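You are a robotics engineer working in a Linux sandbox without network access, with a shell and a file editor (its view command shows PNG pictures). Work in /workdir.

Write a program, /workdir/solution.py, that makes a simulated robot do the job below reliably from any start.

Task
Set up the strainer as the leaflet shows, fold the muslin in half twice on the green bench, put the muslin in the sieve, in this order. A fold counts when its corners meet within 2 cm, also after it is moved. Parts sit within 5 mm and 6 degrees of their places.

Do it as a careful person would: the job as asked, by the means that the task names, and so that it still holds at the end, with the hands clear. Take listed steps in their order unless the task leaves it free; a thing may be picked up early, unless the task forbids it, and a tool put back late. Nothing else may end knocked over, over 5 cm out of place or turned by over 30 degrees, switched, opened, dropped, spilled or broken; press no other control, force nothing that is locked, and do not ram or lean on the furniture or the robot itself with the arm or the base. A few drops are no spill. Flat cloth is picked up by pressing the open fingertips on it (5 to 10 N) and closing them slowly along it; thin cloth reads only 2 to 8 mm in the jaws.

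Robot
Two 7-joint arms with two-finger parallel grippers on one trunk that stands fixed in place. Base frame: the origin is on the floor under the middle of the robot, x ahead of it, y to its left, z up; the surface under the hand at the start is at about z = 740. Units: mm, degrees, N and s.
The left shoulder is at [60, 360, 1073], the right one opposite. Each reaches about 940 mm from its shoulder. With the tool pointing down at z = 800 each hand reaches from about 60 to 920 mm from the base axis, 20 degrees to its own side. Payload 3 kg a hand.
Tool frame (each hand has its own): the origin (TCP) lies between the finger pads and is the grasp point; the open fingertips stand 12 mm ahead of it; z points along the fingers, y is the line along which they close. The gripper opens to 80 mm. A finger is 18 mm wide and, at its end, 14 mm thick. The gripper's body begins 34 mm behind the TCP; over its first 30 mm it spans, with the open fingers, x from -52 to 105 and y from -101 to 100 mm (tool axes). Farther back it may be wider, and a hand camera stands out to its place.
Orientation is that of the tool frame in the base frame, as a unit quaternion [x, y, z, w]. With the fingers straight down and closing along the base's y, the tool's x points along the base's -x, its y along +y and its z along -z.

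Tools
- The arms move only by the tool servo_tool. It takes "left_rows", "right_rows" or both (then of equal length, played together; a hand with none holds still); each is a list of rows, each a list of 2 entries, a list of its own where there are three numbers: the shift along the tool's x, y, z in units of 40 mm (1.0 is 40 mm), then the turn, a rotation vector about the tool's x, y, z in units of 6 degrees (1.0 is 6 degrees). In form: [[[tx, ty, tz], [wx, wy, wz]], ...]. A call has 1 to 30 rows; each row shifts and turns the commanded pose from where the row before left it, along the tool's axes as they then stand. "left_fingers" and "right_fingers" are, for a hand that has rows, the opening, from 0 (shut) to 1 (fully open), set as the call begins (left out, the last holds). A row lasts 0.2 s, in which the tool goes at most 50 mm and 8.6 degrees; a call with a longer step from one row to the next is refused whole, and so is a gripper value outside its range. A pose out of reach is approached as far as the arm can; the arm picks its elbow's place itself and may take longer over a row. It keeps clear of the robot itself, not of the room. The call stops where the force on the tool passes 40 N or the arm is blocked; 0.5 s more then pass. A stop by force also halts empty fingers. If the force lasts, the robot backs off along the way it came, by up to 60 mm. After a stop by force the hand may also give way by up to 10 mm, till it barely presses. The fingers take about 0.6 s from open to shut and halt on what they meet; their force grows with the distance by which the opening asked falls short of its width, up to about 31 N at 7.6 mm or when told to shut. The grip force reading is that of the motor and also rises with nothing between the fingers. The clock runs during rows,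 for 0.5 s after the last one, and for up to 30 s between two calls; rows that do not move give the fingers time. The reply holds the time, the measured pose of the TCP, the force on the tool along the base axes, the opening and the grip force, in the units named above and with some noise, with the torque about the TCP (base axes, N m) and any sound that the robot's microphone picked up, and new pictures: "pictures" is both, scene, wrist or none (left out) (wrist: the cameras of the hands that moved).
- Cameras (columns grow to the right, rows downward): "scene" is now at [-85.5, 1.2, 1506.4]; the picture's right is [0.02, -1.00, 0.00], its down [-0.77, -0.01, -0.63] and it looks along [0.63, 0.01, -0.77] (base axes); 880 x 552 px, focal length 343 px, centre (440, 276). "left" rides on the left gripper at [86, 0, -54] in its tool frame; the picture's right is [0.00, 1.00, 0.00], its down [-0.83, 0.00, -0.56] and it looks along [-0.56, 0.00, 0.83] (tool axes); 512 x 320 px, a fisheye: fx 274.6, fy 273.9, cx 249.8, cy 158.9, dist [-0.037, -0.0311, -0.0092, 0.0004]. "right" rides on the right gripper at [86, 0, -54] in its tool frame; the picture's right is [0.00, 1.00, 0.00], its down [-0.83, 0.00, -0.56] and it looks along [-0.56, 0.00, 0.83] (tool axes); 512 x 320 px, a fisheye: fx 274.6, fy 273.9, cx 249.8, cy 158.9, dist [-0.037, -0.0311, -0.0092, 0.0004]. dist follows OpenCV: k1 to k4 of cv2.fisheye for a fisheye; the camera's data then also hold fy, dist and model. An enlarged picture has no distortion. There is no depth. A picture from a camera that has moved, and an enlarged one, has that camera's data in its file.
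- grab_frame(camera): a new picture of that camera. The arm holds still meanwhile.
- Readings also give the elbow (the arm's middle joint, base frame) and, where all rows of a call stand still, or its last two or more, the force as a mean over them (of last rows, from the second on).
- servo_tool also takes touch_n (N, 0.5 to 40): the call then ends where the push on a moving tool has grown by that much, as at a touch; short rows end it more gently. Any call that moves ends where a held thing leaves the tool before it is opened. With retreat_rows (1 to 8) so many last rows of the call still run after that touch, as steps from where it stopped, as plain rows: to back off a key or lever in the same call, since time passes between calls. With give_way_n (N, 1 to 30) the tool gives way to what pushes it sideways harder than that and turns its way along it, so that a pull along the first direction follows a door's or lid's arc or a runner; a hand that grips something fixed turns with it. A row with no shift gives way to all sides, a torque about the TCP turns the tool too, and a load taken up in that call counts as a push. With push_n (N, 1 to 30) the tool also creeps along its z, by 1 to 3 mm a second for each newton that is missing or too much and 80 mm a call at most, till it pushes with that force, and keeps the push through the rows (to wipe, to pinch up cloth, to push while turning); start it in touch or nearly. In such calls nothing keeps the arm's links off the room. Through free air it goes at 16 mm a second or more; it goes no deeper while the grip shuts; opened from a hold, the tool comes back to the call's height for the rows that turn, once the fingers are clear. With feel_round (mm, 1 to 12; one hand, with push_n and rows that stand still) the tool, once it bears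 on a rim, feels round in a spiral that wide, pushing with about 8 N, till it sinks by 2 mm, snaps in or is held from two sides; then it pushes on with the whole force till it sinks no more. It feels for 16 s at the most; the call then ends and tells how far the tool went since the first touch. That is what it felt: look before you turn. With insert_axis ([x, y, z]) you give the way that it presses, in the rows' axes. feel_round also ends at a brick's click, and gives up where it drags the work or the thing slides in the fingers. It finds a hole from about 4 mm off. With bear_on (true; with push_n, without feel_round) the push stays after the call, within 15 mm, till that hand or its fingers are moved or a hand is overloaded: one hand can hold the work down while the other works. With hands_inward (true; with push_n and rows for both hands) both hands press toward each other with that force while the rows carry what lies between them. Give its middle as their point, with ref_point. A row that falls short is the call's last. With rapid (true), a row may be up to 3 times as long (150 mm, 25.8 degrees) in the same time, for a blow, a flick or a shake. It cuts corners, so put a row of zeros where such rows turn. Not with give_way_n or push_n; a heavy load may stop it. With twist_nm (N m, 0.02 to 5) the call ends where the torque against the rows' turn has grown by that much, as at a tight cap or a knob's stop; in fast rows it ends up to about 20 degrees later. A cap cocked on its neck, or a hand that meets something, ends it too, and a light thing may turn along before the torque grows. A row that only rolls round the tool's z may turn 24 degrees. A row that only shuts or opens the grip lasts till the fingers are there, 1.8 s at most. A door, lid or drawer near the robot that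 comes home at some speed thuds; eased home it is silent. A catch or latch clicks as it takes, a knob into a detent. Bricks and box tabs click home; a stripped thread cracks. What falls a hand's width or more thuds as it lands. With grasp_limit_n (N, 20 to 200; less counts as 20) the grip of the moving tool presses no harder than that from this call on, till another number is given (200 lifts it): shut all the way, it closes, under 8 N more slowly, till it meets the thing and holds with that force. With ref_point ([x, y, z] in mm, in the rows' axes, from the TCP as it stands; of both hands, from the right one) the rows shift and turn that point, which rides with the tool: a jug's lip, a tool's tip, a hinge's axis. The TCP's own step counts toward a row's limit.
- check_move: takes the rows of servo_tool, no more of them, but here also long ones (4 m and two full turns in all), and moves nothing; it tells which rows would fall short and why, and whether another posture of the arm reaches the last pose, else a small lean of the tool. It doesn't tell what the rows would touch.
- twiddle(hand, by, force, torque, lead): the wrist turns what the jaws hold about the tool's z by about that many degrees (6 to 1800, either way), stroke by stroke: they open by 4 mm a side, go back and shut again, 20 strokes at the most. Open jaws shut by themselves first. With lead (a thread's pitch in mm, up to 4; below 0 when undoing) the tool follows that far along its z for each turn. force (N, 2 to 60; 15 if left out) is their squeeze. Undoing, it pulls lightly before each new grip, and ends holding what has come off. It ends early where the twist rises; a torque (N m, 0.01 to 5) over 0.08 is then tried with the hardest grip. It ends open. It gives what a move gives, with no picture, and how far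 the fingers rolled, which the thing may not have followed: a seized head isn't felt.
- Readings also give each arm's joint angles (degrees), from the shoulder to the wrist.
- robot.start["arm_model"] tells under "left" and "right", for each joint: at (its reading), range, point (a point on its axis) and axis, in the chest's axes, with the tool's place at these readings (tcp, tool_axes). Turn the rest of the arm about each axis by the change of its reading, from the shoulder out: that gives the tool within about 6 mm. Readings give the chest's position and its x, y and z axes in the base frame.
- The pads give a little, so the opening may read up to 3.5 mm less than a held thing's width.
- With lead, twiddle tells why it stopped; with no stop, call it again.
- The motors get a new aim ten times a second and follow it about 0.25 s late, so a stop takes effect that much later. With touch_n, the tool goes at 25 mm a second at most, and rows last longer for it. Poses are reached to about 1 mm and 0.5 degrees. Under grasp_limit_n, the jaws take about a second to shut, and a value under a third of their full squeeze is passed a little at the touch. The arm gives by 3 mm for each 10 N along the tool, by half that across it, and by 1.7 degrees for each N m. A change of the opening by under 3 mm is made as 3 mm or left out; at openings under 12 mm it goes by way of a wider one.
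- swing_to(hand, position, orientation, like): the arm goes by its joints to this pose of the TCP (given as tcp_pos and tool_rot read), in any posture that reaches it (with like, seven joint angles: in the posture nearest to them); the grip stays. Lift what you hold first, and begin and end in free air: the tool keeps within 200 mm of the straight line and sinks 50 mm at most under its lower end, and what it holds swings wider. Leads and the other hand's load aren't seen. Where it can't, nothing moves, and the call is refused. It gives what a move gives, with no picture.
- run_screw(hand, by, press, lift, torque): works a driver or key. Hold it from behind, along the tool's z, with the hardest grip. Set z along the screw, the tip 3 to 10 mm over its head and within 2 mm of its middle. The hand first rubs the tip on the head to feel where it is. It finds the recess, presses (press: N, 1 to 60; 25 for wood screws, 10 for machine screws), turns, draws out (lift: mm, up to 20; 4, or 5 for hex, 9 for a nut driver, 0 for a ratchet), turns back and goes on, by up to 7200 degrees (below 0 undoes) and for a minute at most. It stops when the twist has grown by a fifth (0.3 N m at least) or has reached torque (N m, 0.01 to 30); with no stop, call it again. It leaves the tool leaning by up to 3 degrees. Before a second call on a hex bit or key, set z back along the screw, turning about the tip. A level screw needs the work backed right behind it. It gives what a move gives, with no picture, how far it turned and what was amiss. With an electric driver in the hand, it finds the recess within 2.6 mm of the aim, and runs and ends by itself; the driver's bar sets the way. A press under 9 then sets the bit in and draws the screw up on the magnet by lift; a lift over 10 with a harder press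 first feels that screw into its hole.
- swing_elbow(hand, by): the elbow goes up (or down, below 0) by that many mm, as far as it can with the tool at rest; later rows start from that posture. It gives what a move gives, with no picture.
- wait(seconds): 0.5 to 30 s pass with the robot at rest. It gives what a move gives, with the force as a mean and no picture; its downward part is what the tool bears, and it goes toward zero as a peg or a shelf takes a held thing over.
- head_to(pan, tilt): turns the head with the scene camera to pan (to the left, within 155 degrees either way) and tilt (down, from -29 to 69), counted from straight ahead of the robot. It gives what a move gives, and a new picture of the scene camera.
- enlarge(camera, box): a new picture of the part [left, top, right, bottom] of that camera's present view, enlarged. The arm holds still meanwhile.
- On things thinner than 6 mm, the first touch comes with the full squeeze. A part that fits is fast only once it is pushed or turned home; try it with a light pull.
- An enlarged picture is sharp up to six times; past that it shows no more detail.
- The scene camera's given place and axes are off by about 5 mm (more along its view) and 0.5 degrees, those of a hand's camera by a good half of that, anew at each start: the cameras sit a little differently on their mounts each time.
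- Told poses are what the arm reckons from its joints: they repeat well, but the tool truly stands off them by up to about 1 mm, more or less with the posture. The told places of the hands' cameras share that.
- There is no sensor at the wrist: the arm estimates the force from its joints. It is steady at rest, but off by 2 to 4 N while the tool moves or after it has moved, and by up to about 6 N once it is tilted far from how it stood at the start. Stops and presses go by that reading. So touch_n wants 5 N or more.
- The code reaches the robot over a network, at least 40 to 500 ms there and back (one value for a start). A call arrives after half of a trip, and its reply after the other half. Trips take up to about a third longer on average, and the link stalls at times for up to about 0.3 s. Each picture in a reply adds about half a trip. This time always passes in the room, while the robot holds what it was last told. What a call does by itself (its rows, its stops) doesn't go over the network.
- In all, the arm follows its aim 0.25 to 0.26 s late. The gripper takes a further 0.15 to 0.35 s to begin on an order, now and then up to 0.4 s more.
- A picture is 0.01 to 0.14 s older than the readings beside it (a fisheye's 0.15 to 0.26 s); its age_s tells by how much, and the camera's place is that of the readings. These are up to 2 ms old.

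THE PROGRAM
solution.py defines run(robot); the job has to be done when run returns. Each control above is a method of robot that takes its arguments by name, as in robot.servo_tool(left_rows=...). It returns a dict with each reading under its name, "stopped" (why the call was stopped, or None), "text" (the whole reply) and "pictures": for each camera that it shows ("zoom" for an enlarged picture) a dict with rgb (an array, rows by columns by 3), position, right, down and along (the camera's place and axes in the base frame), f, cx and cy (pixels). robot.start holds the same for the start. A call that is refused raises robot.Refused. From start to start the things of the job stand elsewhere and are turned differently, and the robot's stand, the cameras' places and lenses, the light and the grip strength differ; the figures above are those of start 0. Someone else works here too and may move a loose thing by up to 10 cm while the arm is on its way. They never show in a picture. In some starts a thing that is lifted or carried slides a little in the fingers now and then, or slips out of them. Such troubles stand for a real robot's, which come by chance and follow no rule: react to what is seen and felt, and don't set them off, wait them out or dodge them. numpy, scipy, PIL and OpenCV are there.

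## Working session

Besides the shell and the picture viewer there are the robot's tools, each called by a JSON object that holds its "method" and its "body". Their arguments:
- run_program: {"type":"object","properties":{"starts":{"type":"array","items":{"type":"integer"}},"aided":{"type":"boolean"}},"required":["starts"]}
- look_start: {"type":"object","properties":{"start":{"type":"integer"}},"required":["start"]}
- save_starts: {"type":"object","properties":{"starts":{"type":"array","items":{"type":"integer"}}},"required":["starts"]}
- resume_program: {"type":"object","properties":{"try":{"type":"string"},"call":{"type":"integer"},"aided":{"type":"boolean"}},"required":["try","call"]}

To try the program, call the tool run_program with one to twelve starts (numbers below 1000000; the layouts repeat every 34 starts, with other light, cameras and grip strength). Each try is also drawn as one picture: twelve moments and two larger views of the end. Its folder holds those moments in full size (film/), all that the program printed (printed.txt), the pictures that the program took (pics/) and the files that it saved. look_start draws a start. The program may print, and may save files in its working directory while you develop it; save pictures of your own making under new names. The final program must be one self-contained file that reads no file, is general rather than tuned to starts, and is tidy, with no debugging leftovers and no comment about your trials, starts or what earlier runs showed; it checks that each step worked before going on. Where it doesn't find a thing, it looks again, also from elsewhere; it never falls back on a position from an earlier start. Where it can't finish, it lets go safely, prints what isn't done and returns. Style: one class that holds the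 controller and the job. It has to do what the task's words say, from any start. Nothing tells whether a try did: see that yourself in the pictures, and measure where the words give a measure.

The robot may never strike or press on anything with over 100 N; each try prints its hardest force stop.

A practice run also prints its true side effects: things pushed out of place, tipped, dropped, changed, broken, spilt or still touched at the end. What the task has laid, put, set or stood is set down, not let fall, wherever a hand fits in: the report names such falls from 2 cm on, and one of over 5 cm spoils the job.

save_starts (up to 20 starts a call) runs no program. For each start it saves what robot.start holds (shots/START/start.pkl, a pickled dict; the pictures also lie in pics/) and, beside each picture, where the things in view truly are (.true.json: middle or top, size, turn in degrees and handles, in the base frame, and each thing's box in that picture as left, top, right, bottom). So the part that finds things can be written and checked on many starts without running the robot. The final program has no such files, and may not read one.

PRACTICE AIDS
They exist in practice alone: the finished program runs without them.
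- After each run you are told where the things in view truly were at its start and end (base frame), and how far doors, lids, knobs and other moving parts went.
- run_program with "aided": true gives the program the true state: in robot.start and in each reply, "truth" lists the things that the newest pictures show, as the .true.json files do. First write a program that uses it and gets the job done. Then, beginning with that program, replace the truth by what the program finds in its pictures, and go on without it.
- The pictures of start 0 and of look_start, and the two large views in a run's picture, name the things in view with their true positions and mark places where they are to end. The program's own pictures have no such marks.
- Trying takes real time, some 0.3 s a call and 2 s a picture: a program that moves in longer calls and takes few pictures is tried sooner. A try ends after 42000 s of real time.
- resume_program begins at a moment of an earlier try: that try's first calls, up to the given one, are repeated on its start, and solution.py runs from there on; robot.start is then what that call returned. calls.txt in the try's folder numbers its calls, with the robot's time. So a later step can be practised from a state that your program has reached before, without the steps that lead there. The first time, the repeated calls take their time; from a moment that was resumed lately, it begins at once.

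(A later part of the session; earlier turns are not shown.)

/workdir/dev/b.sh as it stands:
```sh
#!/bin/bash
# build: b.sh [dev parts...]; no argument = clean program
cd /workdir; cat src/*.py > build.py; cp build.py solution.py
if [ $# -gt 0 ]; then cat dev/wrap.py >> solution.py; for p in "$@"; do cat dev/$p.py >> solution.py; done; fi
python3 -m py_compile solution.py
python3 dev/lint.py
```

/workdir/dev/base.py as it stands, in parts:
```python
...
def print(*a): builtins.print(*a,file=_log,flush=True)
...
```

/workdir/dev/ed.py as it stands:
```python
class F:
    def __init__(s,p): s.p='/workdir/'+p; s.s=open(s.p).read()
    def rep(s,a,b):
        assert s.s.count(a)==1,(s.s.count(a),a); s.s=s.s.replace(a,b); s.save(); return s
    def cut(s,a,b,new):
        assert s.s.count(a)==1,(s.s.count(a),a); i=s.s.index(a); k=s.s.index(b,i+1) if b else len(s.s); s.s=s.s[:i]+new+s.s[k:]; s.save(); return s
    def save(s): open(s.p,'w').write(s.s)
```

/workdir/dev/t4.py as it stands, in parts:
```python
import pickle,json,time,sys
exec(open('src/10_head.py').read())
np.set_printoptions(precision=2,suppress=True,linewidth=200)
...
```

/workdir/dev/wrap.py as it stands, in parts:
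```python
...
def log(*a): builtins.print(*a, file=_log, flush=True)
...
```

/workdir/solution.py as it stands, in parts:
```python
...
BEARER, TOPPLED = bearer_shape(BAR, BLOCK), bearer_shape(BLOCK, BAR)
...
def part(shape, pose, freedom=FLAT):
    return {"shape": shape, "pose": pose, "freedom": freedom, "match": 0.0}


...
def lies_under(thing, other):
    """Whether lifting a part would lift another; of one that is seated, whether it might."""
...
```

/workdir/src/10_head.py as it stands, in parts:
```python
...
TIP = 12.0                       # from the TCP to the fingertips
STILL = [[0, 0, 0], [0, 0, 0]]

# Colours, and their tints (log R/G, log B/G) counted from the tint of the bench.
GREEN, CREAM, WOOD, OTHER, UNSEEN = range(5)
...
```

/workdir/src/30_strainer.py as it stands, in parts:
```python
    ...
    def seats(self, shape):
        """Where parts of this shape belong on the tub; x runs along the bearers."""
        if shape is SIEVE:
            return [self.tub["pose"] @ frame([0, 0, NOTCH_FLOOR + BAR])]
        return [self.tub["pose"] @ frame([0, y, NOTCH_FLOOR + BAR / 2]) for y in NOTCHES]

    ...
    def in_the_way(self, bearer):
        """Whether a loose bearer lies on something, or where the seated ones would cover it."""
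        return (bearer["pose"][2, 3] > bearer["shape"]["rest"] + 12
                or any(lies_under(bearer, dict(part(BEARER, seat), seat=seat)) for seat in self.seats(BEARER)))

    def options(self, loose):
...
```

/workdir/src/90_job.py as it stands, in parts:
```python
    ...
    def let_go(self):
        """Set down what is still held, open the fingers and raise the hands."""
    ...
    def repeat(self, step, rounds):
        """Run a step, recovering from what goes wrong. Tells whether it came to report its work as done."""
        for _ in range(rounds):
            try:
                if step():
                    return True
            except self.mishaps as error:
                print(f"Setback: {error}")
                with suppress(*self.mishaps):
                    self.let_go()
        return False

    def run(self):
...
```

```bash
cd /workdir && echo drops: $(cat runs/*/log.txt 2>/dev/null | grep -c "STOP.*left the tool") + $(cat runs/*/printed.txt | grep -c "Setback.*left the tool"); grep -l "nowhere to be seen" runs/*/log.txt runs/*/printed.txt; python3 - <<'EOF'
import glob,re,numpy as np
rows=[]
for f in sorted(glob.glob('/workdir/runs/1[0-4]*/log.txt')):
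    L=open(f).read().splitlines()
    fr=[float(l.split()[3]) for l in L if '] front' in l and l.split()[3]!='None']
    for i,l in enumerate(L):
        if 'STOP' in l and 'left the tool' in l:
            tk=[x for x in L[:i] if '] take' in x]
            if not tk or 'bearer' not in tk[-1]: continue
            h=[x for x in L[i:i+4] if 'hunt' in x]; fo=[x for x in L[i:i+5] if 'found' in x]
            if not h or not fo: continue
            a=re.findall(r'\[([^\]]*)\]',h[0]); b=re.findall(r'\[([^\]]*)\]',fo[0])
            try:
                p=np.array(a[-1].split(),float); q=np.array(b[-2].split(),float)
            except Exception: continue
            rows.append((f.split('/')[3],p,q,fr[0] if fr else np.nan))
print(len(rows))
for r in sorted(rows,key=lambda r:-np.hypot(*(r[1]-r[2])[:2]))[:14]: print(r[0],r[1],r[2].round(),round(np.hypot(*(r[1]-r[2])[:2])),'edge gap',round(r[2][0]-r[3]) if r[3]==r[3] else None)
z=np.array([r[1][2] for r in rows]); d=np.array([np.hypot(*(r[1]-r[2])[:2]) for r in rows])
for lo,hi in ((0,820),(820,860),(860,1000)):
    m=(z>=lo)&(z<hi); print(lo,hi,m.sum(),np.percentile(d[m],[50,90,100]).round() if m.any() else '')
EOF
```

```text
drops: 88 + 5
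runs/136_start6120/log.txt
runs/140_start6120/log.txt
runs/145_start7144/printed.txt
44
120_start4088 [ 291. -482.  784.] [ 538. -496.  814.] 247 edge gap None
130_start5121 [ 646. -473.  877.] [ 503. -443.  749.] 146 edge gap 42
136_start6129 [ 498. -252.  756.] [ 555. -337.  749.] 102 edge gap 195
120_start1035 [ 800. -623.  858.] [ 727. -593.  792.] 79 edge gap None
122_start4111 [503. -66. 823.] [464.  -7. 759.] 71 edge gap 54
136_start6120 [ 434. -492.  896.] [ 402. -548.  759.] 65 edge gap None
109_start1031 [449. 151. 817.] [469. 209. 749.] 61 edge gap 109
127_start5102 [ 455. -140.  823.] [415. -97. 759.] 59 edge gap 105
144_start6148 [ 501. -473.  838.] [ 449. -447.  759.] 58 edge gap 86
114_start1048 [ 462. -180.  812.] [ 426. -135.  759.] 58 edge gap 66
144_start6143 [ 424. -299.  879.] [ 367. -294.  749.] 57 edge gap 57
144_start6148 [ 458. -173.  812.] [ 425. -126.  759.] 57 edge gap 62
121_start4100 [ 736. -523.  857.] [ 680. -532.  796.] 57 edge gap 220
120_start4090 [ 661. -287.  872.] [ 652. -232.  759.] 56 edge gap 242
0 820 23 [  5.  61. 247.]
820 860 10 [47. 71. 79.]
860 1000 11 [ 31.  65. 146.]
```

```bash
cd /workdir && python3 - <<'EOF'
exec(open('/workdir/dev/ed.py').read())
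F('src/90_job.py').rep('''        """Run a step, recovering from what goes wrong. Tells whether it came to report its work as done."""
        for _ in range(rounds):
            try:
                if step():
                    return True
            except self.mishaps as error:
                print(f"Setback: {error}")
                with suppress(*self.mishaps):
                    self.let_go()
        return False
''','''        """Run a step, recovering from what goes wrong, till it reports its work as done or is stuck."""
        setbacks = []
        for _ in range(rounds):
            try:
                if step():
                    return True
                setbacks.clear()
            except self.mishaps as error:
                setbacks.append(str(error))
                print(f"Setback: {error}")
                with suppress(*self.mishaps):
                    self.let_go()
                if setbacks.count(setbacks[-1]) == PATIENCE:
                    break
        return False
''')
F('src/10_head.py').rep('''STILL = [[0, 0, 0], [0, 0, 0]]
''','''STILL = [[0, 0, 0], [0, 0, 0]]
PATIENCE = 6                     # how often the same setback may come with no progress between
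''')
EOF
awk 'length>110 {print FILENAME": "$0}' src/*.py
```

```text
src/30_strainer.py:                 or any(lies_under(bearer, dict(part(BEARER, seat), seat=seat)) for seat in self.seats(BEARER)))
```

```bash
cd /workdir && python3 - <<'EOF'
exec(open('/workdir/dev/ed.py').read())
F('src/30_strainer.py').rep('''        return (bearer["pose"][2, 3] > bearer["shape"]["rest"] + 12
                or any(lies_under(bearer, dict(part(BEARER, seat), seat=seat)) for seat in self.seats(BEARER)))
''','''        seated = [dict(part(BEARER, seat), seat=seat) for seat in self.seats(BEARER)]
        return (bearer["pose"][2, 3] > bearer["shape"]["rest"] + 12
                or any(lies_under(bearer, other) for other in seated))
''')
EOF
dev/b.sh && python3 dev/lint.py solution.py u; awk 'length>110' solution.py | wc -l; md5sum solution.py; cp solution.py dev/final_v2.py
```

```text
unused members []
unused globals ['run']
unused locals fit {'mount'}
0
3cb8ec88b41be62502cfcac60ad06866  solution.py
```

{"method": "run_program", "body": {"starts": [7152,7153,7154,7155,7156,7157,7158,7159,7160,7161,7162,7163]}}

```text
start 7152: the program ran to its end; ended at 524 s after 305 calls; force stops 0; side effects: none; picture: runs/148_start7152/film.png
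truly, at the start (base frame, mm): straining tub middle [716.0, -398.0, 777.0], turned 105.0 degrees; wooden bearer middle [519.0, 478.0, 759.0], turned 86.0 degrees; wooden bearer middle [440.0, 101.0, 759.0], turned -93.0 degrees; wooden bearer middle [458.0, -279.0, 759.0], turned -89.0 degrees; sieve middle [716.0, 393.0, 758.0], turned -89.0 degrees; muslin middle [617.0, 53.0, 750.0], its own corners [[467.0, 148.0, 741.0], [524.0, -87.0, 741.0], [734.0, -44.0, 741.0], [709.0, 202.0, 741.0]], 57% lying open; green bench top [720.0, 50.0, 740.0], turned -90.0 degrees; sieve top [716.0, 393.0, 744.0], turned -89.0 degrees
truly, at the end (base frame, mm): straining tub middle [715.0, -397.0, 777.0], turned 105.0 degrees; wooden bearer middle [643.0, -417.0, 814.0], turned 104.0 degrees; wooden bearer middle [715.0, -396.0, 814.0], turned -75.0 degrees; wooden bearer middle [788.0, -379.0, 814.0], turned -76.0 degrees; sieve middle [715.0, -399.0, 841.0], turned -166.0 degrees; muslin middle [718.0, -382.0, 831.0], its own corners [[779.0, -296.0, 831.0], [779.0, -296.0, 830.0], [780.0, -298.0, 829.0], [784.0, -303.0, 828.0]], 27% lying open; green bench top [720.0, 50.0, 740.0], turned -90.0 degrees; sieve top [715.0, -399.0, 827.0], turned 104.0 degrees
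The job is done.

start 7153: the program ran to its end; ended at 554 s after 308 calls; force stops 0; side effects: none; picture: runs/148_start7153/film.png
truly, at the start (base frame, mm): straining tub middle [679.0, -366.0, 777.0], turned -99.0 degrees; wooden bearer middle [538.0, 133.0, 759.0], turned 180.0 degrees; wooden bearer middle [407.0, -35.0, 759.0], turned -86.0 degrees; wooden bearer middle [477.0, -306.0, 759.0], turned 80.0 degrees; sieve middle [671.0, 309.0, 758.0], turned -18.0 degrees; muslin middle [617.0, -47.0, 750.0], its own corners [[467.0, 48.0, 741.0], [524.0, -187.0, 741.0], [734.0, -144.0, 741.0], [709.0, 102.0, 741.0]], 57% lying open; green bench top [720.0, -50.0, 740.0], turned -90.0 degrees; sieve top [671.0, 309.0, 744.0], turned -18.0 degrees
truly, at the end (base frame, mm): straining tub middle [680.0, -367.0, 777.0], turned -99.0 degrees; wooden bearer middle [607.0, -357.0, 814.0], turned -99.0 degrees; wooden bearer middle [680.0, -368.0, 814.0], turned -99.0 degrees; wooden bearer middle [754.0, -379.0, 814.0], turned 81.0 degrees; sieve middle [680.0, -367.0, 841.0], turned -9.0 degrees; muslin middle [694.0, -377.0, 831.0], its own corners [[739.0, -473.0, 830.0], [747.0, -468.0, 829.0], [744.0, -470.0, 829.0], [744.0, -469.0, 828.0]], 28% lying open; green bench top [720.0, -50.0, 740.0], turned -90.0 degrees; sieve top [680.0, -367.0, 827.0], turned -99.0 degrees
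Setback: stopped in row 1 (right hand): the held thing left the tool; the commanded pose is now the measured one
Setback: the muslin is not in the jaws as it should be
The job is done.

start 7154: the program ran to its end; ended at 539 s after 285 calls; force stops 0; side effects: none; picture: runs/148_start7154/film.png
truly, at the start (base frame, mm): straining tub middle [700.0, -488.0, 777.0], turned 85.0 degrees; wooden bearer middle [461.0, 245.0, 759.0], turned -90.0 degrees; wooden bearer middle [452.0, -111.0, 759.0], turned -97.0 degrees; wooden bearer middle [495.0, -473.0, 759.0], turned -88.0 degrees; sieve middle [663.0, 217.0, 758.0], turned -3.0 degrees; muslin middle [667.0, -97.0, 750.0], its own corners [[517.0, -2.0, 741.0], [574.0, -236.0, 741.0], [784.0, -193.0, 741.0], [759.0, 52.0, 741.0]], 57% lying open; green bench top [770.0, -100.0, 740.0], turned -90.0 degrees; sieve top [663.0, 217.0, 744.0], turned -3.0 degrees
truly, at the end (base frame, mm): straining tub middle [699.0, -488.0, 777.0], turned 85.0 degrees; wooden bearer middle [624.0, -482.0, 814.0], turned 85.0 degrees; wooden bearer middle [700.0, -488.0, 814.0], turned -95.0 degrees; wooden bearer middle [774.0, -494.0, 814.0], turned -95.0 degrees; sieve middle [700.0, -487.0, 841.0], turned -5.0 degrees; muslin middle [707.0, -476.0, 831.0], its own corners [[794.0, -420.0, 830.0], [793.0, -418.0, 829.0], [796.0, -419.0, 828.0], [795.0, -427.0, 828.0]], 27% lying open; green bench top [770.0, -100.0, 740.0], turned -90.0 degrees; sieve top [700.0, -487.0, 827.0], turned 85.0 degrees
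Setback: the muslin is not in the jaws as it should be
The job is done.

start 7155: the program ran to its end; ended at 659 s after 312 calls; force stops 0; side effects: none; picture: runs/148_start7155/film.png
truly, at the start (base frame, mm): straining tub middle [671.0, -527.0, 777.0], turned -173.0 degrees; wooden bearer middle [359.0, 232.0, 759.0], turned 73.0 degrees; wooden bearer middle [317.0, -89.0, 759.0], turned -85.0 degrees; wooden bearer middle [412.0, -539.0, 759.0], turned 56.0 degrees; sieve middle [624.0, 290.0, 758.0], turned -140.0 degrees; muslin middle [517.0, -147.0, 750.0], its own corners [[367.0, -52.0, 741.0], [424.0, -287.0, 741.0], [634.0, -243.0, 741.0], [609.0, 2.0, 741.0]], 57% lying open; green bench top [620.0, -150.0, 740.0], turned -90.0 degrees; sieve top [624.0, 290.0, 744.0], turned -140.0 degrees; leaflet middle [838.0, -147.0, 873.0], turned -92.0 degrees
truly, at the end (base frame, mm): straining tub middle [671.0, -527.0, 777.0], turned -174.0 degrees; wooden bearer middle [663.0, -453.0, 814.0], turned 6.0 degrees; wooden bearer middle [671.0, -528.0, 814.0], turned -174.0 degrees; wooden bearer middle [678.0, -602.0, 814.0], turned 6.0 degrees; sieve middle [673.0, -529.0, 841.0], turned 96.0 degrees; muslin middle [665.0, -542.0, 831.0], its own corners [[591.0, -615.0, 830.0], [593.0, -621.0, 829.0], [592.0, -614.0, 828.0], [590.0, -613.0, 828.0]], 27% lying open; green bench top [620.0, -150.0, 740.0], turned -90.0 degrees; sieve top [673.0, -529.0, 827.0], turned -174.0 degrees
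Setback: the muslin is not in the jaws as it should be
The job is done.

start 7156: the program ran to its end; ended at 500 s after 275 calls; force stops 0; side effects: none; picture: runs/148_start7156/film.png
truly, at the start (base frame, mm): straining tub middle [567.0, -339.0, 777.0], turned -53.0 degrees; wooden bearer middle [409.0, 399.0, 759.0], turned 109.0 degrees; wooden bearer middle [365.0, 6.0, 759.0], turned -98.0 degrees; wooden bearer middle [351.0, -391.0, 759.0], turned -91.0 degrees; sieve middle [674.0, 382.0, 758.0], turned -118.0 degrees; muslin middle [567.0, 3.0, 750.0], its own corners [[417.0, 98.0, 741.0], [474.0, -137.0, 741.0], [684.0, -94.0, 741.0], [659.0, 152.0, 741.0]], 57% lying open; green bench top [670.0, 0.0, 740.0], turned -90.0 degrees; sieve top [674.0, 382.0, 744.0], turned -118.0 degrees
truly, at the end (base frame, mm): straining tub middle [567.0, -339.0, 777.0], turned -53.0 degrees; wooden bearer middle [507.0, -384.0, 814.0], turned 127.0 degrees; wooden bearer middle [567.0, -338.0, 814.0], turned 127.0 degrees; wooden bearer middle [628.0, -293.0, 814.0], turned 127.0 degrees; sieve middle [569.0, -339.0, 841.0], turned -53.0 degrees; muslin middle [575.0, -358.0, 831.0], its own corners [[546.0, -455.0, 830.0], [548.0, -456.0, 830.0], [547.0, -459.0, 829.0], [547.0, -458.0, 828.0]], 28% lying open; green bench top [670.0, 0.0, 740.0], turned -90.0 degrees; sieve top [569.0, -339.0, 827.0], turned -53.0 degrees
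Setback: stopped in row 2 (left hand): the held thing left the tool; the commanded pose is now the measured one
The job is done.

start 7157: the program ran to its end; ended at 721 s after 380 calls; force stops 0; side effects: none; picture: runs/148_start7157/film.png
truly, at the start (base frame, mm): straining tub middle [713.0, -379.0, 777.0], turned 173.0 degrees; wooden bearer middle [467.0, 350.0, 759.0], turned -104.0 degrees; wooden bearer middle [484.0, 15.0, 759.0], turned 92.0 degrees; wooden bearer middle [538.0, -359.0, 759.0], turned -83.0 degrees; sieve middle [693.0, 363.0, 758.0], turned 57.0 degrees; muslin middle [667.0, -47.0, 750.0], its own corners [[517.0, 48.0, 741.0], [574.0, -187.0, 741.0], [784.0, -144.0, 741.0], [759.0, 102.0, 741.0]], 57% lying open; green bench top [770.0, -50.0, 740.0], turned -90.0 degrees; sieve top [693.0, 363.0, 744.0], turned 57.0 degrees
truly, at the end (base frame, mm): straining tub middle [713.0, -379.0, 777.0], turned 173.0 degrees; wooden bearer middle [712.0, -379.0, 814.0], turned 173.0 degrees; wooden bearer middle [702.0, -454.0, 814.0], turned -7.0 degrees; wooden bearer middle [722.0, -305.0, 814.0], turned -7.0 degrees; sieve middle [712.0, -380.0, 841.0], turned -8.0 degrees; muslin middle [731.0, -388.0, 831.0], its own corners [[779.0, -474.0, 832.0], [783.0, -473.0, 830.0], [782.0, -478.0, 830.0], [778.0, -479.0, 828.0]], 27% lying open; green bench top [770.0, -50.0, 740.0], turned -90.0 degrees; sieve top [712.0, -380.0, 827.0], turned 172.0 degrees
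Setback: stopped in row 2 (right hand): the held thing left the tool; the commanded pose is now the measured one
Setback: stopped in row 1 (right hand): the held thing left the tool; the commanded pose is now the measured one
Setback: stopped in row 4 (right hand): the held thing left the tool; the commanded pose is now the measured one
The job is done.

start 7158: the program ran to its end; ended at 702 s after 340 calls; force stops 0; side effects: none; picture: runs/148_start7158/film.png
truly, at the start (base frame, mm): straining tub middle [586.0, -374.0, 777.0], turned 108.0 degrees; wooden bearer middle [333.0, -21.0, 759.0], turned -90.0 degrees; wooden bearer middle [391.0, -56.0, 759.0], turned -89.0 degrees; wooden bearer middle [363.0, -387.0, 759.0], turned -83.0 degrees; sieve middle [597.0, 409.0, 758.0], turned -31.0 degrees; muslin middle [567.0, -47.0, 750.0], its own corners [[417.0, 48.0, 741.0], [474.0, -187.0, 741.0], [684.0, -144.0, 741.0], [659.0, 102.0, 741.0]], 57% lying open; green bench top [670.0, -50.0, 740.0], turned -90.0 degrees; sieve top [597.0, 409.0, 744.0], turned -31.0 degrees
truly, at the end (base frame, mm): straining tub middle [586.0, -375.0, 777.0], turned 107.0 degrees; wooden bearer middle [586.0, -376.0, 814.0], turned -72.0 degrees; wooden bearer middle [516.0, -398.0, 814.0], turned -73.0 degrees; wooden bearer middle [658.0, -352.0, 814.0], turned -73.0 degrees; sieve middle [587.0, -375.0, 841.0], turned -72.0 degrees; muslin middle [585.0, -392.0, 831.0], its own corners [[522.0, -475.0, 830.0], [527.0, -481.0, 829.0], [526.0, -478.0, 829.0], [524.0, -478.0, 828.0]], 27% lying open; green bench top [670.0, -50.0, 740.0], turned -90.0 degrees; sieve top [587.0, -375.0, 827.0], turned 108.0 degrees
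Setback: the bearer is not square in the jaws
Setback: stopped in row 11 (right hand): the held thing left the tool; the commanded pose is now the measured one
Setback: stopped in row 3 (right hand): the held thing left the tool; the commanded pose is now the measured one
The job is done.

start 7159: the program ran to its end; ended at 490 s after 235 calls; force stops 0; side effects: none; picture: runs/148_start7159/film.png
truly, at the start (base frame, mm): straining tub middle [581.0, -319.0, 777.0], turned 30.0 degrees; wooden bearer middle [409.0, 352.0, 759.0], turned -81.0 degrees; wooden bearer middle [377.0, 51.0, 759.0], turned -87.0 degrees; wooden bearer middle [348.0, -301.0, 759.0], turned -88.0 degrees; sieve middle [629.0, 408.0, 758.0], turned 91.0 degrees; muslin middle [567.0, 53.0, 750.0], its own corners [[417.0, 148.0, 741.0], [474.0, -87.0, 741.0], [684.0, -44.0, 741.0], [659.0, 202.0, 741.0]], 57% lying open; green bench top [670.0, 50.0, 740.0], turned -90.0 degrees; sieve top [629.0, 408.0, 744.0], turned 91.0 degrees; leaflet middle [891.0, 126.0, 873.0], turned -86.0 degrees
truly, at the end (base frame, mm): straining tub middle [581.0, -320.0, 777.0], turned 30.0 degrees; wooden bearer middle [580.0, -320.0, 814.0], turned -151.0 degrees; wooden bearer middle [617.0, -385.0, 814.0], turned -150.0 degrees; wooden bearer middle [543.0, -255.0, 814.0], turned -150.0 degrees; sieve middle [581.0, -319.0, 841.0], turned 30.0 degrees; muslin middle [588.0, -339.0, 831.0], its own corners [[546.0, -429.0, 830.0], [551.0, -430.0, 830.0], [544.0, -433.0, 828.0], [541.0, -431.0, 828.0]], 27% lying open; green bench top [670.0, 50.0, 740.0], turned -90.0 degrees; sieve top [581.0, -319.0, 827.0], turned 30.0 degrees
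The job is done.

start 7160: the program ran to its end; ended at 531 s after 293 calls; force stops 0; side effects: none; picture: runs/148_start7160/film.png
truly, at the start (base frame, mm): straining tub middle [716.0, -581.0, 777.0], turned 74.0 degrees; wooden bearer middle [539.0, 191.0, 759.0], turned 107.0 degrees; wooden bearer middle [543.0, -153.0, 759.0], turned 90.0 degrees; wooden bearer middle [518.0, -460.0, 759.0], turned -93.0 degrees; sieve middle [778.0, 217.0, 758.0], turned -154.0 degrees; muslin middle [717.0, -147.0, 750.0], its own corners [[567.0, -52.0, 741.0], [624.0, -286.0, 741.0], [834.0, -243.0, 741.0], [809.0, 2.0, 741.0]], 57% lying open; green bench top [820.0, -150.0, 740.0], turned -90.0 degrees; sieve top [778.0, 217.0, 744.0], turned -154.0 degrees
truly, at the end (base frame, mm): straining tub middle [716.0, -581.0, 777.0], turned 73.0 degrees; wooden bearer middle [644.0, -558.0, 814.0], turned 73.0 degrees; wooden bearer middle [715.0, -580.0, 814.0], turned 73.0 degrees; wooden bearer middle [787.0, -602.0, 814.0], turned 73.0 degrees; sieve middle [717.0, -581.0, 841.0], turned 163.0 degrees; muslin middle [728.0, -564.0, 832.0], its own corners [[823.0, -530.0, 830.0], [828.0, -528.0, 829.0], [827.0, -531.0, 829.0], [825.0, -534.0, 828.0]], 27% lying open; green bench top [820.0, -150.0, 740.0], turned -90.0 degrees; sieve top [717.0, -581.0, 827.0], turned 73.0 degrees
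Setback: stopped in row 1 (right hand): the held thing left the tool; the commanded pose is now the measured one
The job is done.

start 7161: the program ran to its end; ended at 515 s after 260 calls; force stops 0; side effects: none; picture: runs/148_start7161/film.png
truly, at the start (base frame, mm): straining tub middle [790.0, -482.0, 777.0], turned -91.0 degrees; wooden bearer middle [487.0, 302.0, 759.0], turned 90.0 degrees; wooden bearer middle [514.0, -133.0, 759.0], turned 105.0 degrees; wooden bearer middle [558.0, -467.0, 759.0], turned 102.0 degrees; sieve middle [679.0, 256.0, 758.0], turned 58.0 degrees; muslin middle [717.0, -97.0, 750.0], its own corners [[567.0, -2.0, 741.0], [624.0, -237.0, 741.0], [834.0, -194.0, 741.0], [809.0, 52.0, 741.0]], 57% lying open; green bench top [820.0, -100.0, 740.0], turned -90.0 degrees; sieve top [679.0, 256.0, 744.0], turned 58.0 degrees
truly, at the end (base frame, mm): straining tub middle [793.0, -482.0, 777.0], turned -91.0 degrees; wooden bearer middle [718.0, -481.0, 814.0], turned 89.0 degrees; wooden bearer middle [792.0, -483.0, 814.0], turned 89.0 degrees; wooden bearer middle [869.0, -483.0, 814.0], turned 89.0 degrees; sieve middle [794.0, -482.0, 841.0], turned 89.0 degrees; muslin middle [808.0, -467.0, 831.0], its own corners [[886.0, -408.0, 830.0], [886.0, -404.0, 829.0], [889.0, -404.0, 828.0], [891.0, -406.0, 828.0]], 27% lying open; green bench top [820.0, -100.0, 740.0], turned -90.0 degrees; sieve top [794.0, -482.0, 827.0], turned -91.0 degrees
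Setback: the sieve is not where it was seen
The job is done.

start 7162: the program ran to its end; ended at 455 s after 236 calls; force stops 0; side effects: none; picture: runs/148_start7162/film.png
truly, at the start (base frame, mm): straining tub middle [737.0, -374.0, 777.0], turned 97.0 degrees; wooden bearer middle [375.0, 400.0, 759.0], turned 87.0 degrees; wooden bearer middle [389.0, 16.0, 759.0], turned -89.0 degrees; wooden bearer middle [397.0, -392.0, 759.0], turned -105.0 degrees; sieve middle [567.0, 301.0, 758.0], turned 12.0 degrees; muslin middle [585.0, -29.0, 741.0], its own corners [[398.0, 86.0, 770.0], [467.0, -223.0, 741.0], [780.0, -142.0, 741.0], [692.0, 168.0, 741.0]], 100% lying open; green bench top [670.0, 0.0, 740.0], turned -90.0 degrees; sieve top [567.0, 301.0, 744.0], turned 12.0 degrees; leaflet middle [858.0, 15.0, 873.0], turned -82.0 degrees
truly, at the end (base frame, mm): straining tub middle [739.0, -374.0, 777.0], turned 98.0 degrees; wooden bearer middle [739.0, -375.0, 814.0], turned 98.0 degrees; wooden bearer middle [664.0, -384.0, 814.0], turned -83.0 degrees; wooden bearer middle [813.0, -365.0, 814.0], turned -82.0 degrees; sieve middle [738.0, -374.0, 841.0], turned 7.0 degrees; muslin middle [739.0, -393.0, 831.0], its own corners [[671.0, -462.0, 830.0], [673.0, -469.0, 829.0], [664.0, -468.0, 829.0], [664.0, -468.0, 828.0]], 27% lying open; green bench top [670.0, 0.0, 740.0], turned -90.0 degrees; sieve top [738.0, -374.0, 827.0], turned 97.0 degrees
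The job is done.

start 7163: the program ran to its end; ended at 587 s after 250 calls; force stops 0; side effects: none; picture: runs/148_start7163/film.png
truly, at the start (base frame, mm): straining tub middle [598.0, -321.0, 777.0], turned -133.0 degrees; wooden bearer middle [439.0, 260.0, 759.0], turned -85.0 degrees; wooden bearer middle [363.0, -4.0, 759.0], turned -98.0 degrees; wooden bearer middle [392.0, -303.0, 759.0], turned -85.0 degrees; sieve middle [644.0, 392.0, 758.0], turned -151.0 degrees; muslin middle [567.0, 3.0, 750.0], its own corners [[417.0, 98.0, 741.0], [474.0, -137.0, 741.0], [684.0, -93.0, 741.0], [659.0, 152.0, 741.0]], 57% lying open; green bench top [670.0, 0.0, 740.0], turned -90.0 degrees; sieve top [644.0, 392.0, 744.0], turned -151.0 degrees; leaflet middle [902.0, -12.0, 873.0], turned -87.0 degrees
truly, at the end (base frame, mm): straining tub middle [598.0, -321.0, 777.0], turned -133.0 degrees; wooden bearer middle [542.0, -270.0, 814.0], turned -133.0 degrees; wooden bearer middle [597.0, -321.0, 814.0], turned -133.0 degrees; wooden bearer middle [654.0, -371.0, 814.0], turned 47.0 degrees; sieve middle [597.0, -322.0, 841.0], turned 137.0 degrees; muslin middle [602.0, -334.0, 831.0], its own corners [[589.0, -438.0, 830.0], [596.0, -440.0, 829.0], [592.0, -436.0, 829.0], [591.0, -438.0, 828.0]], 28% lying open; green bench top [670.0, 0.0, 740.0], turned -90.0 degrees; sieve top [597.0, -322.0, 827.0], turned -133.0 degrees
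Setback: an arm fell short of its goal
The job is done.
```

```bash
cd /workdir && for r in runs/148_*; do awk -v r=$r '{d=$2-p; if (d>14) printf "%s: call %s %.0fs %s; ", substr(r,15), $1, d, $4; p=$2}' $r/calls.txt; done; echo
```

```text
(no output)
```

{"method": "run_program", "body": {"starts": [7164,7165,7166,7167,7168,7169,7170,7171,7172,7173,7174,7175]}}

```text
start 7164: the program ran to its end; ended at 455 s after 224 calls; force stops 0; side effects: none; picture: runs/149_start7164/film.png
truly, at the start (base frame, mm): straining tub middle [708.0, -406.0, 777.0], turned -86.0 degrees; wooden bearer middle [479.0, 229.0, 759.0], turned -91.0 degrees; wooden bearer middle [479.0, -110.0, 759.0], turned 89.0 degrees; wooden bearer middle [490.0, -412.0, 759.0], turned -102.0 degrees; sieve middle [668.0, 233.0, 758.0], turned 25.0 degrees; muslin middle [667.0, -97.0, 750.0], its own corners [[517.0, -2.0, 741.0], [574.0, -236.0, 741.0], [784.0, -193.0, 741.0], [759.0, 52.0, 741.0]], 57% lying open; green bench top [770.0, -100.0, 740.0], turned -90.0 degrees; sieve top [668.0, 233.0, 744.0], turned 25.0 degrees
truly, at the end (base frame, mm): straining tub middle [707.0, -406.0, 777.0], turned -86.0 degrees; wooden bearer middle [633.0, -411.0, 814.0], turned -86.0 degrees; wooden bearer middle [707.0, -407.0, 814.0], turned 94.0 degrees; wooden bearer middle [782.0, -401.0, 814.0], turned -86.0 degrees; sieve middle [709.0, -407.0, 841.0], turned 4.0 degrees; muslin middle [713.0, -388.0, 831.0], its own corners [[791.0, -321.0, 830.0], [791.0, -316.0, 829.0], [788.0, -319.0, 828.0], [792.0, -324.0, 828.0]], 27% lying open; green bench top [770.0, -100.0, 740.0], turned -90.0 degrees; sieve top [709.0, -407.0, 827.0], turned -86.0 degrees
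The job is done.

start 7165: the program ran to its end; ended at 441 s after 247 calls; force stops 0; side effects: none; picture: runs/149_start7165/film.png
truly, at the start (base frame, mm): straining tub middle [542.0, -351.0, 777.0], turned 166.0 degrees; wooden bearer middle [310.0, 322.0, 759.0], turned -89.0 degrees; wooden bearer middle [316.0, -5.0, 759.0], turned -99.0 degrees; wooden bearer middle [329.0, -376.0, 759.0], turned -83.0 degrees; sieve middle [570.0, 354.0, 758.0], turned -76.0 degrees; muslin middle [530.0, -12.0, 741.0], its own corners [[343.0, 101.0, 771.0], [413.0, -206.0, 741.0], [725.0, -124.0, 741.0], [636.0, 185.0, 741.0]], 100% lying open; green bench top [620.0, 0.0, 740.0], turned -90.0 degrees; sieve top [570.0, 354.0, 744.0], turned -76.0 degrees; leaflet middle [850.0, 62.0, 873.0], turned -87.0 degrees
truly, at the end (base frame, mm): straining tub middle [542.0, -351.0, 777.0], turned 166.0 degrees; wooden bearer middle [541.0, -351.0, 814.0], turned 166.0 degrees; wooden bearer middle [523.0, -423.0, 814.0], turned 166.0 degrees; wooden bearer middle [560.0, -279.0, 814.0], turned -14.0 degrees; sieve middle [542.0, -351.0, 841.0], turned 166.0 degrees; muslin middle [531.0, -365.0, 831.0], its own corners [[437.0, -407.0, 830.0], [440.0, -408.0, 830.0], [436.0, -410.0, 829.0], [438.0, -407.0, 828.0]], 28% lying open; green bench top [620.0, 0.0, 740.0], turned -90.0 degrees; sieve top [542.0, -351.0, 827.0], turned 166.0 degrees
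The job is done.

start 7166: the program ran to its end; ended at 557 s after 236 calls; force stops 0; side effects: none; picture: runs/149_start7166/film.png
truly, at the start (base frame, mm): straining tub middle [731.0, -450.0, 777.0], turned 94.0 degrees; wooden bearer middle [499.0, 218.0, 759.0], turned -85.0 degrees; wooden bearer middle [479.0, -177.0, 759.0], turned -94.0 degrees; wooden bearer middle [503.0, -528.0, 759.0], turned -66.0 degrees; sieve middle [684.0, 188.0, 758.0], turned -95.0 degrees; muslin middle [667.0, -97.0, 750.0], its own corners [[517.0, -2.0, 741.0], [574.0, -236.0, 741.0], [784.0, -193.0, 741.0], [759.0, 52.0, 741.0]], 57% lying open; green bench top [770.0, -100.0, 740.0], turned -90.0 degrees; sieve top [684.0, 188.0, 744.0], turned -95.0 degrees
truly, at the end (base frame, mm): straining tub middle [731.0, -451.0, 777.0], turned 94.0 degrees; wooden bearer middle [656.0, -457.0, 814.0], turned -86.0 degrees; wooden bearer middle [731.0, -452.0, 814.0], turned -86.0 degrees; wooden bearer middle [805.0, -445.0, 814.0], turned 94.0 degrees; sieve middle [732.0, -452.0, 841.0], turned -86.0 degrees; muslin middle [737.0, -438.0, 832.0], its own corners [[806.0, -369.0, 832.0], [811.0, -368.0, 830.0], [820.0, -367.0, 829.0], [819.0, -369.0, 828.0]], 27% lying open; green bench top [770.0, -100.0, 740.0], turned -90.0 degrees; sieve top [732.0, -452.0, 827.0], turned 94.0 degrees
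The job is done.

start 7167: the program ran to its end; ended at 600 s after 292 calls; force stops 0; side effects: none; picture: runs/149_start7167/film.png
truly, at the start (base frame, mm): straining tub middle [618.0, -315.0, 777.0], turned -85.0 degrees; wooden bearer middle [360.0, 401.0, 759.0], turned -80.0 degrees; wooden bearer middle [375.0, 72.0, 759.0], turned 87.0 degrees; wooden bearer middle [448.0, -367.0, 759.0], turned -89.0 degrees; sieve middle [589.0, 417.0, 758.0], turned 179.0 degrees; muslin middle [567.0, 3.0, 750.0], its own corners [[417.0, 98.0, 741.0], [474.0, -137.0, 741.0], [684.0, -94.0, 741.0], [659.0, 152.0, 741.0]], 57% lying open; green bench top [670.0, 0.0, 740.0], turned -90.0 degrees; sieve top [589.0, 417.0, 744.0], turned 179.0 degrees; leaflet middle [875.0, -21.0, 873.0], turned -88.0 degrees
truly, at the end (base frame, mm): straining tub middle [618.0, -315.0, 777.0], turned -85.0 degrees; wooden bearer middle [543.0, -321.0, 814.0], turned -85.0 degrees; wooden bearer middle [618.0, -315.0, 814.0], turned 95.0 degrees; wooden bearer middle [693.0, -309.0, 814.0], turned -85.0 degrees; sieve middle [618.0, -315.0, 841.0], turned 95.0 degrees; muslin middle [618.0, -330.0, 831.0], its own corners [[548.0, -402.0, 830.0], [551.0, -405.0, 829.0], [548.0, -407.0, 828.0], [547.0, -406.0, 828.0]], 27% lying open; green bench top [670.0, 0.0, 740.0], turned -90.0 degrees; sieve top [618.0, -315.0, 827.0], turned -85.0 degrees
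Setback: stopped in row 2 (right hand): the held thing left the tool; the commanded pose is now the measured one
Setback: the bearer is not where it was seen
The job is done.

start 7168: the program ran to its end; ended at 541 s after 263 calls; force stops 0; side effects: none; picture: runs/149_start7168/film.png
truly, at the start (base frame, mm): straining tub middle [748.0, -580.0, 777.0], turned -145.0 degrees; wooden bearer middle [394.0, 197.0, 759.0], turned 86.0 degrees; wooden bearer middle [400.0, -101.0, 759.0], turned 100.0 degrees; wooden bearer middle [416.0, -431.0, 759.0], turned 91.0 degrees; sieve middle [618.0, 164.0, 758.0], turned -174.0 degrees; muslin middle [617.0, -147.0, 750.0], its own corners [[467.0, -52.0, 741.0], [524.0, -287.0, 741.0], [734.0, -244.0, 741.0], [709.0, 2.0, 741.0]], 57% lying open; green bench top [720.0, -150.0, 740.0], turned -90.0 degrees; sieve top [618.0, 164.0, 744.0], turned -174.0 degrees; leaflet middle [881.0, -162.0, 873.0], turned -95.0 degrees
truly, at the end (base frame, mm): straining tub middle [748.0, -578.0, 777.0], turned -145.0 degrees; wooden bearer middle [703.0, -518.0, 814.0], turned 36.0 degrees; wooden bearer middle [790.0, -640.0, 814.0], turned 36.0 degrees; wooden bearer middle [747.0, -578.0, 814.0], turned 36.0 degrees; sieve middle [748.0, -579.0, 841.0], turned 126.0 degrees; muslin middle [758.0, -595.0, 831.0], its own corners [[728.0, -696.0, 830.0], [730.0, -694.0, 829.0], [727.0, -693.0, 829.0], [726.0, -691.0, 828.0]], 27% lying open; green bench top [720.0, -150.0, 740.0], turned -90.0 degrees; sieve top [748.0, -579.0, 827.0], turned -144.0 degrees
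The job is done.

start 7169: the program ran to its end; ended at 412 s after 225 calls; force stops 0; side effects: none; picture: runs/149_start7169/film.png
truly, at the start (base frame, mm): straining tub middle [773.0, -513.0, 777.0], turned -180.0 degrees; wooden bearer middle [481.0, 220.0, 759.0], turned -91.0 degrees; wooden bearer middle [482.0, -76.0, 759.0], turned -82.0 degrees; wooden bearer middle [512.0, -470.0, 759.0], turned -68.0 degrees; sieve middle [682.0, 213.0, 758.0], turned -83.0 degrees; muslin middle [667.0, -97.0, 750.0], its own corners [[517.0, -2.0, 741.0], [574.0, -236.0, 741.0], [784.0, -193.0, 741.0], [759.0, 52.0, 741.0]], 57% lying open; green bench top [770.0, -100.0, 740.0], turned -90.0 degrees; sieve top [682.0, 213.0, 744.0], turned -83.0 degrees
truly, at the end (base frame, mm): straining tub middle [773.0, -513.0, 777.0], turned -180.0 degrees; wooden bearer middle [772.0, -438.0, 814.0], turned -180.0 degrees; wooden bearer middle [773.0, -513.0, 814.0], turned -180.0 degrees; wooden bearer middle [772.0, -588.0, 814.0], turned 0.0 degrees; sieve middle [774.0, -514.0, 841.0], turned -180.0 degrees; muslin middle [784.0, -500.0, 831.0], its own corners [[861.0, -442.0, 830.0], [867.0, -440.0, 829.0], [870.0, -436.0, 828.0], [871.0, -439.0, 828.0]], 27% lying open; green bench top [770.0, -100.0, 740.0], turned -90.0 degrees; sieve top [774.0, -514.0, 827.0], turned -180.0 degrees
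The job is done.

start 7170: the program ran to its end; ended at 476 s after 252 calls; force stops 0; side effects: none; picture: runs/149_start7170/film.png
truly, at the start (base frame, mm): straining tub middle [750.0, -444.0, 777.0], turned 67.0 degrees; wooden bearer middle [490.0, 389.0, 759.0], turned 94.0 degrees; wooden bearer middle [486.0, -57.0, 759.0], turned 84.0 degrees; wooden bearer middle [535.0, -425.0, 759.0], turned -85.0 degrees; sieve middle [736.0, 373.0, 758.0], turned 11.0 degrees; muslin middle [667.0, -47.0, 750.0], its own corners [[517.0, 48.0, 741.0], [574.0, -186.0, 741.0], [784.0, -143.0, 741.0], [759.0, 102.0, 741.0]], 57% lying open; green bench top [770.0, -50.0, 740.0], turned -90.0 degrees; sieve top [736.0, 373.0, 744.0], turned 11.0 degrees
truly, at the end (base frame, mm): straining tub middle [749.0, -444.0, 777.0], turned 67.0 degrees; wooden bearer middle [680.0, -413.0, 814.0], turned 67.0 degrees; wooden bearer middle [749.0, -444.0, 814.0], turned 67.0 degrees; wooden bearer middle [818.0, -473.0, 814.0], turned 67.0 degrees; sieve middle [750.0, -444.0, 841.0], turned -23.0 degrees; muslin middle [761.0, -456.0, 831.0], its own corners [[787.0, -562.0, 831.0], [789.0, -560.0, 830.0], [783.0, -556.0, 829.0], [781.0, -554.0, 828.0]], 28% lying open; green bench top [770.0, -50.0, 740.0], turned -90.0 degrees; sieve top [750.0, -444.0, 827.0], turned 67.0 degrees
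The job is done.

start 7171: the program ran to its end; ended at 489 s after 254 calls; force stops 0; side effects: none; picture: runs/149_start7171/film.png
truly, at the start (base frame, mm): straining tub middle [678.0, -408.0, 777.0], turned -95.0 degrees; wooden bearer middle [539.0, 244.0, 759.0], turned -73.0 degrees; wooden bearer middle [456.0, -1.0, 759.0], turned -87.0 degrees; wooden bearer middle [491.0, -351.0, 759.0], turned 78.0 degrees; sieve middle [730.0, 262.0, 758.0], turned -93.0 degrees; muslin middle [667.0, -47.0, 750.0], its own corners [[517.0, 48.0, 741.0], [574.0, -186.0, 741.0], [784.0, -143.0, 741.0], [759.0, 102.0, 741.0]], 57% lying open; green bench top [770.0, -50.0, 740.0], turned -90.0 degrees; sieve top [730.0, 262.0, 744.0], turned -93.0 degrees
truly, at the end (base frame, mm): straining tub middle [678.0, -408.0, 777.0], turned -95.0 degrees; wooden bearer middle [604.0, -401.0, 814.0], turned -95.0 degrees; wooden bearer middle [678.0, -409.0, 814.0], turned -95.0 degrees; wooden bearer middle [753.0, -415.0, 814.0], turned 85.0 degrees; sieve middle [678.0, -408.0, 841.0], turned -95.0 degrees; muslin middle [697.0, -417.0, 831.0], its own corners [[748.0, -502.0, 830.0], [747.0, -501.0, 829.0], [755.0, -505.0, 828.0], [751.0, -505.0, 828.0]], 27% lying open; green bench top [770.0, -50.0, 740.0], turned -90.0 degrees; sieve top [678.0, -408.0, 827.0], turned -95.0 degrees
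The job is done.

start 7172: the program ran to its end; ended at 531 s after 241 calls; force stops 0; side effects: none; picture: runs/149_start7172/film.png
truly, at the start (base frame, mm): straining tub middle [589.0, -337.0, 777.0], turned 25.0 degrees; wooden bearer middle [483.0, 405.0, 759.0], turned 86.0 degrees; wooden bearer middle [437.0, -20.0, 759.0], turned -90.0 degrees; wooden bearer middle [395.0, -244.0, 759.0], turned -87.0 degrees; sieve middle [744.0, 307.0, 758.0], turned 4.0 degrees; muslin middle [617.0, 3.0, 750.0], its own corners [[467.0, 98.0, 741.0], [524.0, -136.0, 741.0], [734.0, -93.0, 741.0], [709.0, 152.0, 741.0]], 57% lying open; green bench top [720.0, 0.0, 740.0], turned -90.0 degrees; sieve top [744.0, 307.0, 744.0], turned 4.0 degrees; leaflet middle [903.0, -98.0, 873.0], turned -98.0 degrees
truly, at the end (base frame, mm): straining tub middle [589.0, -335.0, 777.0], turned 25.0 degrees; wooden bearer middle [589.0, -335.0, 814.0], turned 25.0 degrees; wooden bearer middle [621.0, -402.0, 814.0], turned -155.0 degrees; wooden bearer middle [558.0, -267.0, 814.0], turned 25.0 degrees; sieve middle [590.0, -334.0, 841.0], turned -65.0 degrees; muslin middle [597.0, -350.0, 831.0], its own corners [[550.0, -445.0, 830.0], [553.0, -445.0, 830.0], [551.0, -444.0, 829.0], [550.0, -441.0, 828.0]], 27% lying open; green bench top [720.0, 0.0, 740.0], turned -90.0 degrees; sieve top [590.0, -334.0, 827.0], turned 25.0 degrees
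The job is done.

start 7173: the program ran to its end; ended at 534 s after 249 calls; force stops 0; side effects: none; picture: runs/149_start7173/film.png
truly, at the start (base frame, mm): straining tub middle [746.0, -444.0, 777.0], turned 26.0 degrees; wooden bearer middle [594.0, 197.0, 759.0], turned -86.0 degrees; wooden bearer middle [533.0, -61.0, 759.0], turned 90.0 degrees; wooden bearer middle [551.0, -419.0, 759.0], turned -87.0 degrees; sieve middle [864.0, 338.0, 758.0], turned -107.0 degrees; muslin middle [717.0, -47.0, 750.0], its own corners [[567.0, 48.0, 741.0], [624.0, -186.0, 741.0], [834.0, -143.0, 741.0], [809.0, 102.0, 741.0]], 57% lying open; green bench top [820.0, -50.0, 740.0], turned -90.0 degrees; sieve top [864.0, 338.0, 744.0], turned -107.0 degrees
truly, at the end (base frame, mm): straining tub middle [746.0, -443.0, 777.0], turned 26.0 degrees; wooden bearer middle [712.0, -376.0, 814.0], turned -154.0 degrees; wooden bearer middle [745.0, -443.0, 814.0], turned 26.0 degrees; wooden bearer middle [778.0, -511.0, 814.0], turned -154.0 degrees; sieve middle [747.0, -444.0, 841.0], turned -154.0 degrees; muslin middle [740.0, -432.0, 831.0], its own corners [[784.0, -340.0, 834.0], [781.0, -340.0, 833.0], [782.0, -334.0, 833.0], [785.0, -340.0, 828.0]], 27% lying open; green bench top [820.0, -50.0, 740.0], turned -90.0 degrees; sieve top [747.0, -444.0, 827.0], turned 26.0 degrees
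The job is done.

start 7174: the program ran to its end; ended at 605 s after 292 calls; force stops 0; side effects: none; picture: runs/149_start7174/film.png
truly, at the start (base frame, mm): straining tub middle [554.0, -413.0, 777.0], turned 18.0 degrees; wooden bearer middle [400.0, 216.0, 759.0], turned -91.0 degrees; wooden bearer middle [351.0, -52.0, 759.0], turned -86.0 degrees; wooden bearer middle [363.0, -492.0, 759.0], turned 87.0 degrees; sieve middle [610.0, 241.0, 758.0], turned -105.0 degrees; muslin middle [567.0, -97.0, 750.0], its own corners [[417.0, -2.0, 741.0], [474.0, -237.0, 741.0], [684.0, -193.0, 741.0], [659.0, 52.0, 741.0]], 57% lying open; green bench top [670.0, -100.0, 740.0], turned -90.0 degrees; sieve top [610.0, 241.0, 744.0], turned -105.0 degrees; leaflet middle [851.0, -154.0, 873.0], turned -95.0 degrees
truly, at the end (base frame, mm): straining tub middle [555.0, -414.0, 777.0], turned 19.0 degrees; wooden bearer middle [531.0, -343.0, 814.0], turned -161.0 degrees; wooden bearer middle [554.0, -413.0, 814.0], turned -161.0 degrees; wooden bearer middle [578.0, -485.0, 814.0], turned 19.0 degrees; sieve middle [555.0, -414.0, 841.0], turned -161.0 degrees; muslin middle [553.0, -428.0, 831.0], its own corners [[496.0, -514.0, 830.0], [501.0, -518.0, 829.0], [499.0, -516.0, 829.0], [497.0, -517.0, 828.0]], 27% lying open; green bench top [670.0, -100.0, 740.0], turned -90.0 degrees; sieve top [555.0, -414.0, 827.0], turned 19.0 degrees
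Setback: the muslin is not in the jaws as it should be
The job is done.

start 7175: the program ran to its end; ended at 453 s after 237 calls; force stops 0; side effects: none; picture: runs/149_start7175/film.png
truly, at the start (base frame, mm): straining tub middle [766.0, -485.0, 777.0], turned -72.0 degrees; wooden bearer middle [467.0, 252.0, 759.0], turned -91.0 degrees; wooden bearer middle [476.0, -67.0, 759.0], turned -88.0 degrees; wooden bearer middle [515.0, -384.0, 759.0], turned -90.0 degrees; sieve middle [691.0, 249.0, 758.0], turned 43.0 degrees; muslin middle [678.0, -109.0, 740.0], its own corners [[482.0, 24.0, 741.0], [545.0, -293.0, 741.0], [863.0, -237.0, 741.0], [800.0, 80.0, 741.0]], 100% lying open; green bench top [770.0, -100.0, 740.0], turned -90.0 degrees; sieve top [691.0, 249.0, 744.0], turned 43.0 degrees
truly, at the end (base frame, mm): straining tub middle [765.0, -485.0, 777.0], turned -71.0 degrees; wooden bearer middle [765.0, -484.0, 814.0], turned 109.0 degrees; wooden bearer middle [695.0, -510.0, 814.0], turned 109.0 degrees; wooden bearer middle [836.0, -461.0, 814.0], turned 109.0 degrees; sieve middle [765.0, -486.0, 841.0], turned 19.0 degrees; muslin middle [767.0, -473.0, 831.0], its own corners [[824.0, -388.0, 831.0], [822.0, -390.0, 830.0], [822.0, -379.0, 829.0], [823.0, -385.0, 828.0]], 28% lying open; green bench top [770.0, -100.0, 740.0], turned -90.0 degrees; sieve top [765.0, -486.0, 827.0], turned -71.0 degrees
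The job is done.
```

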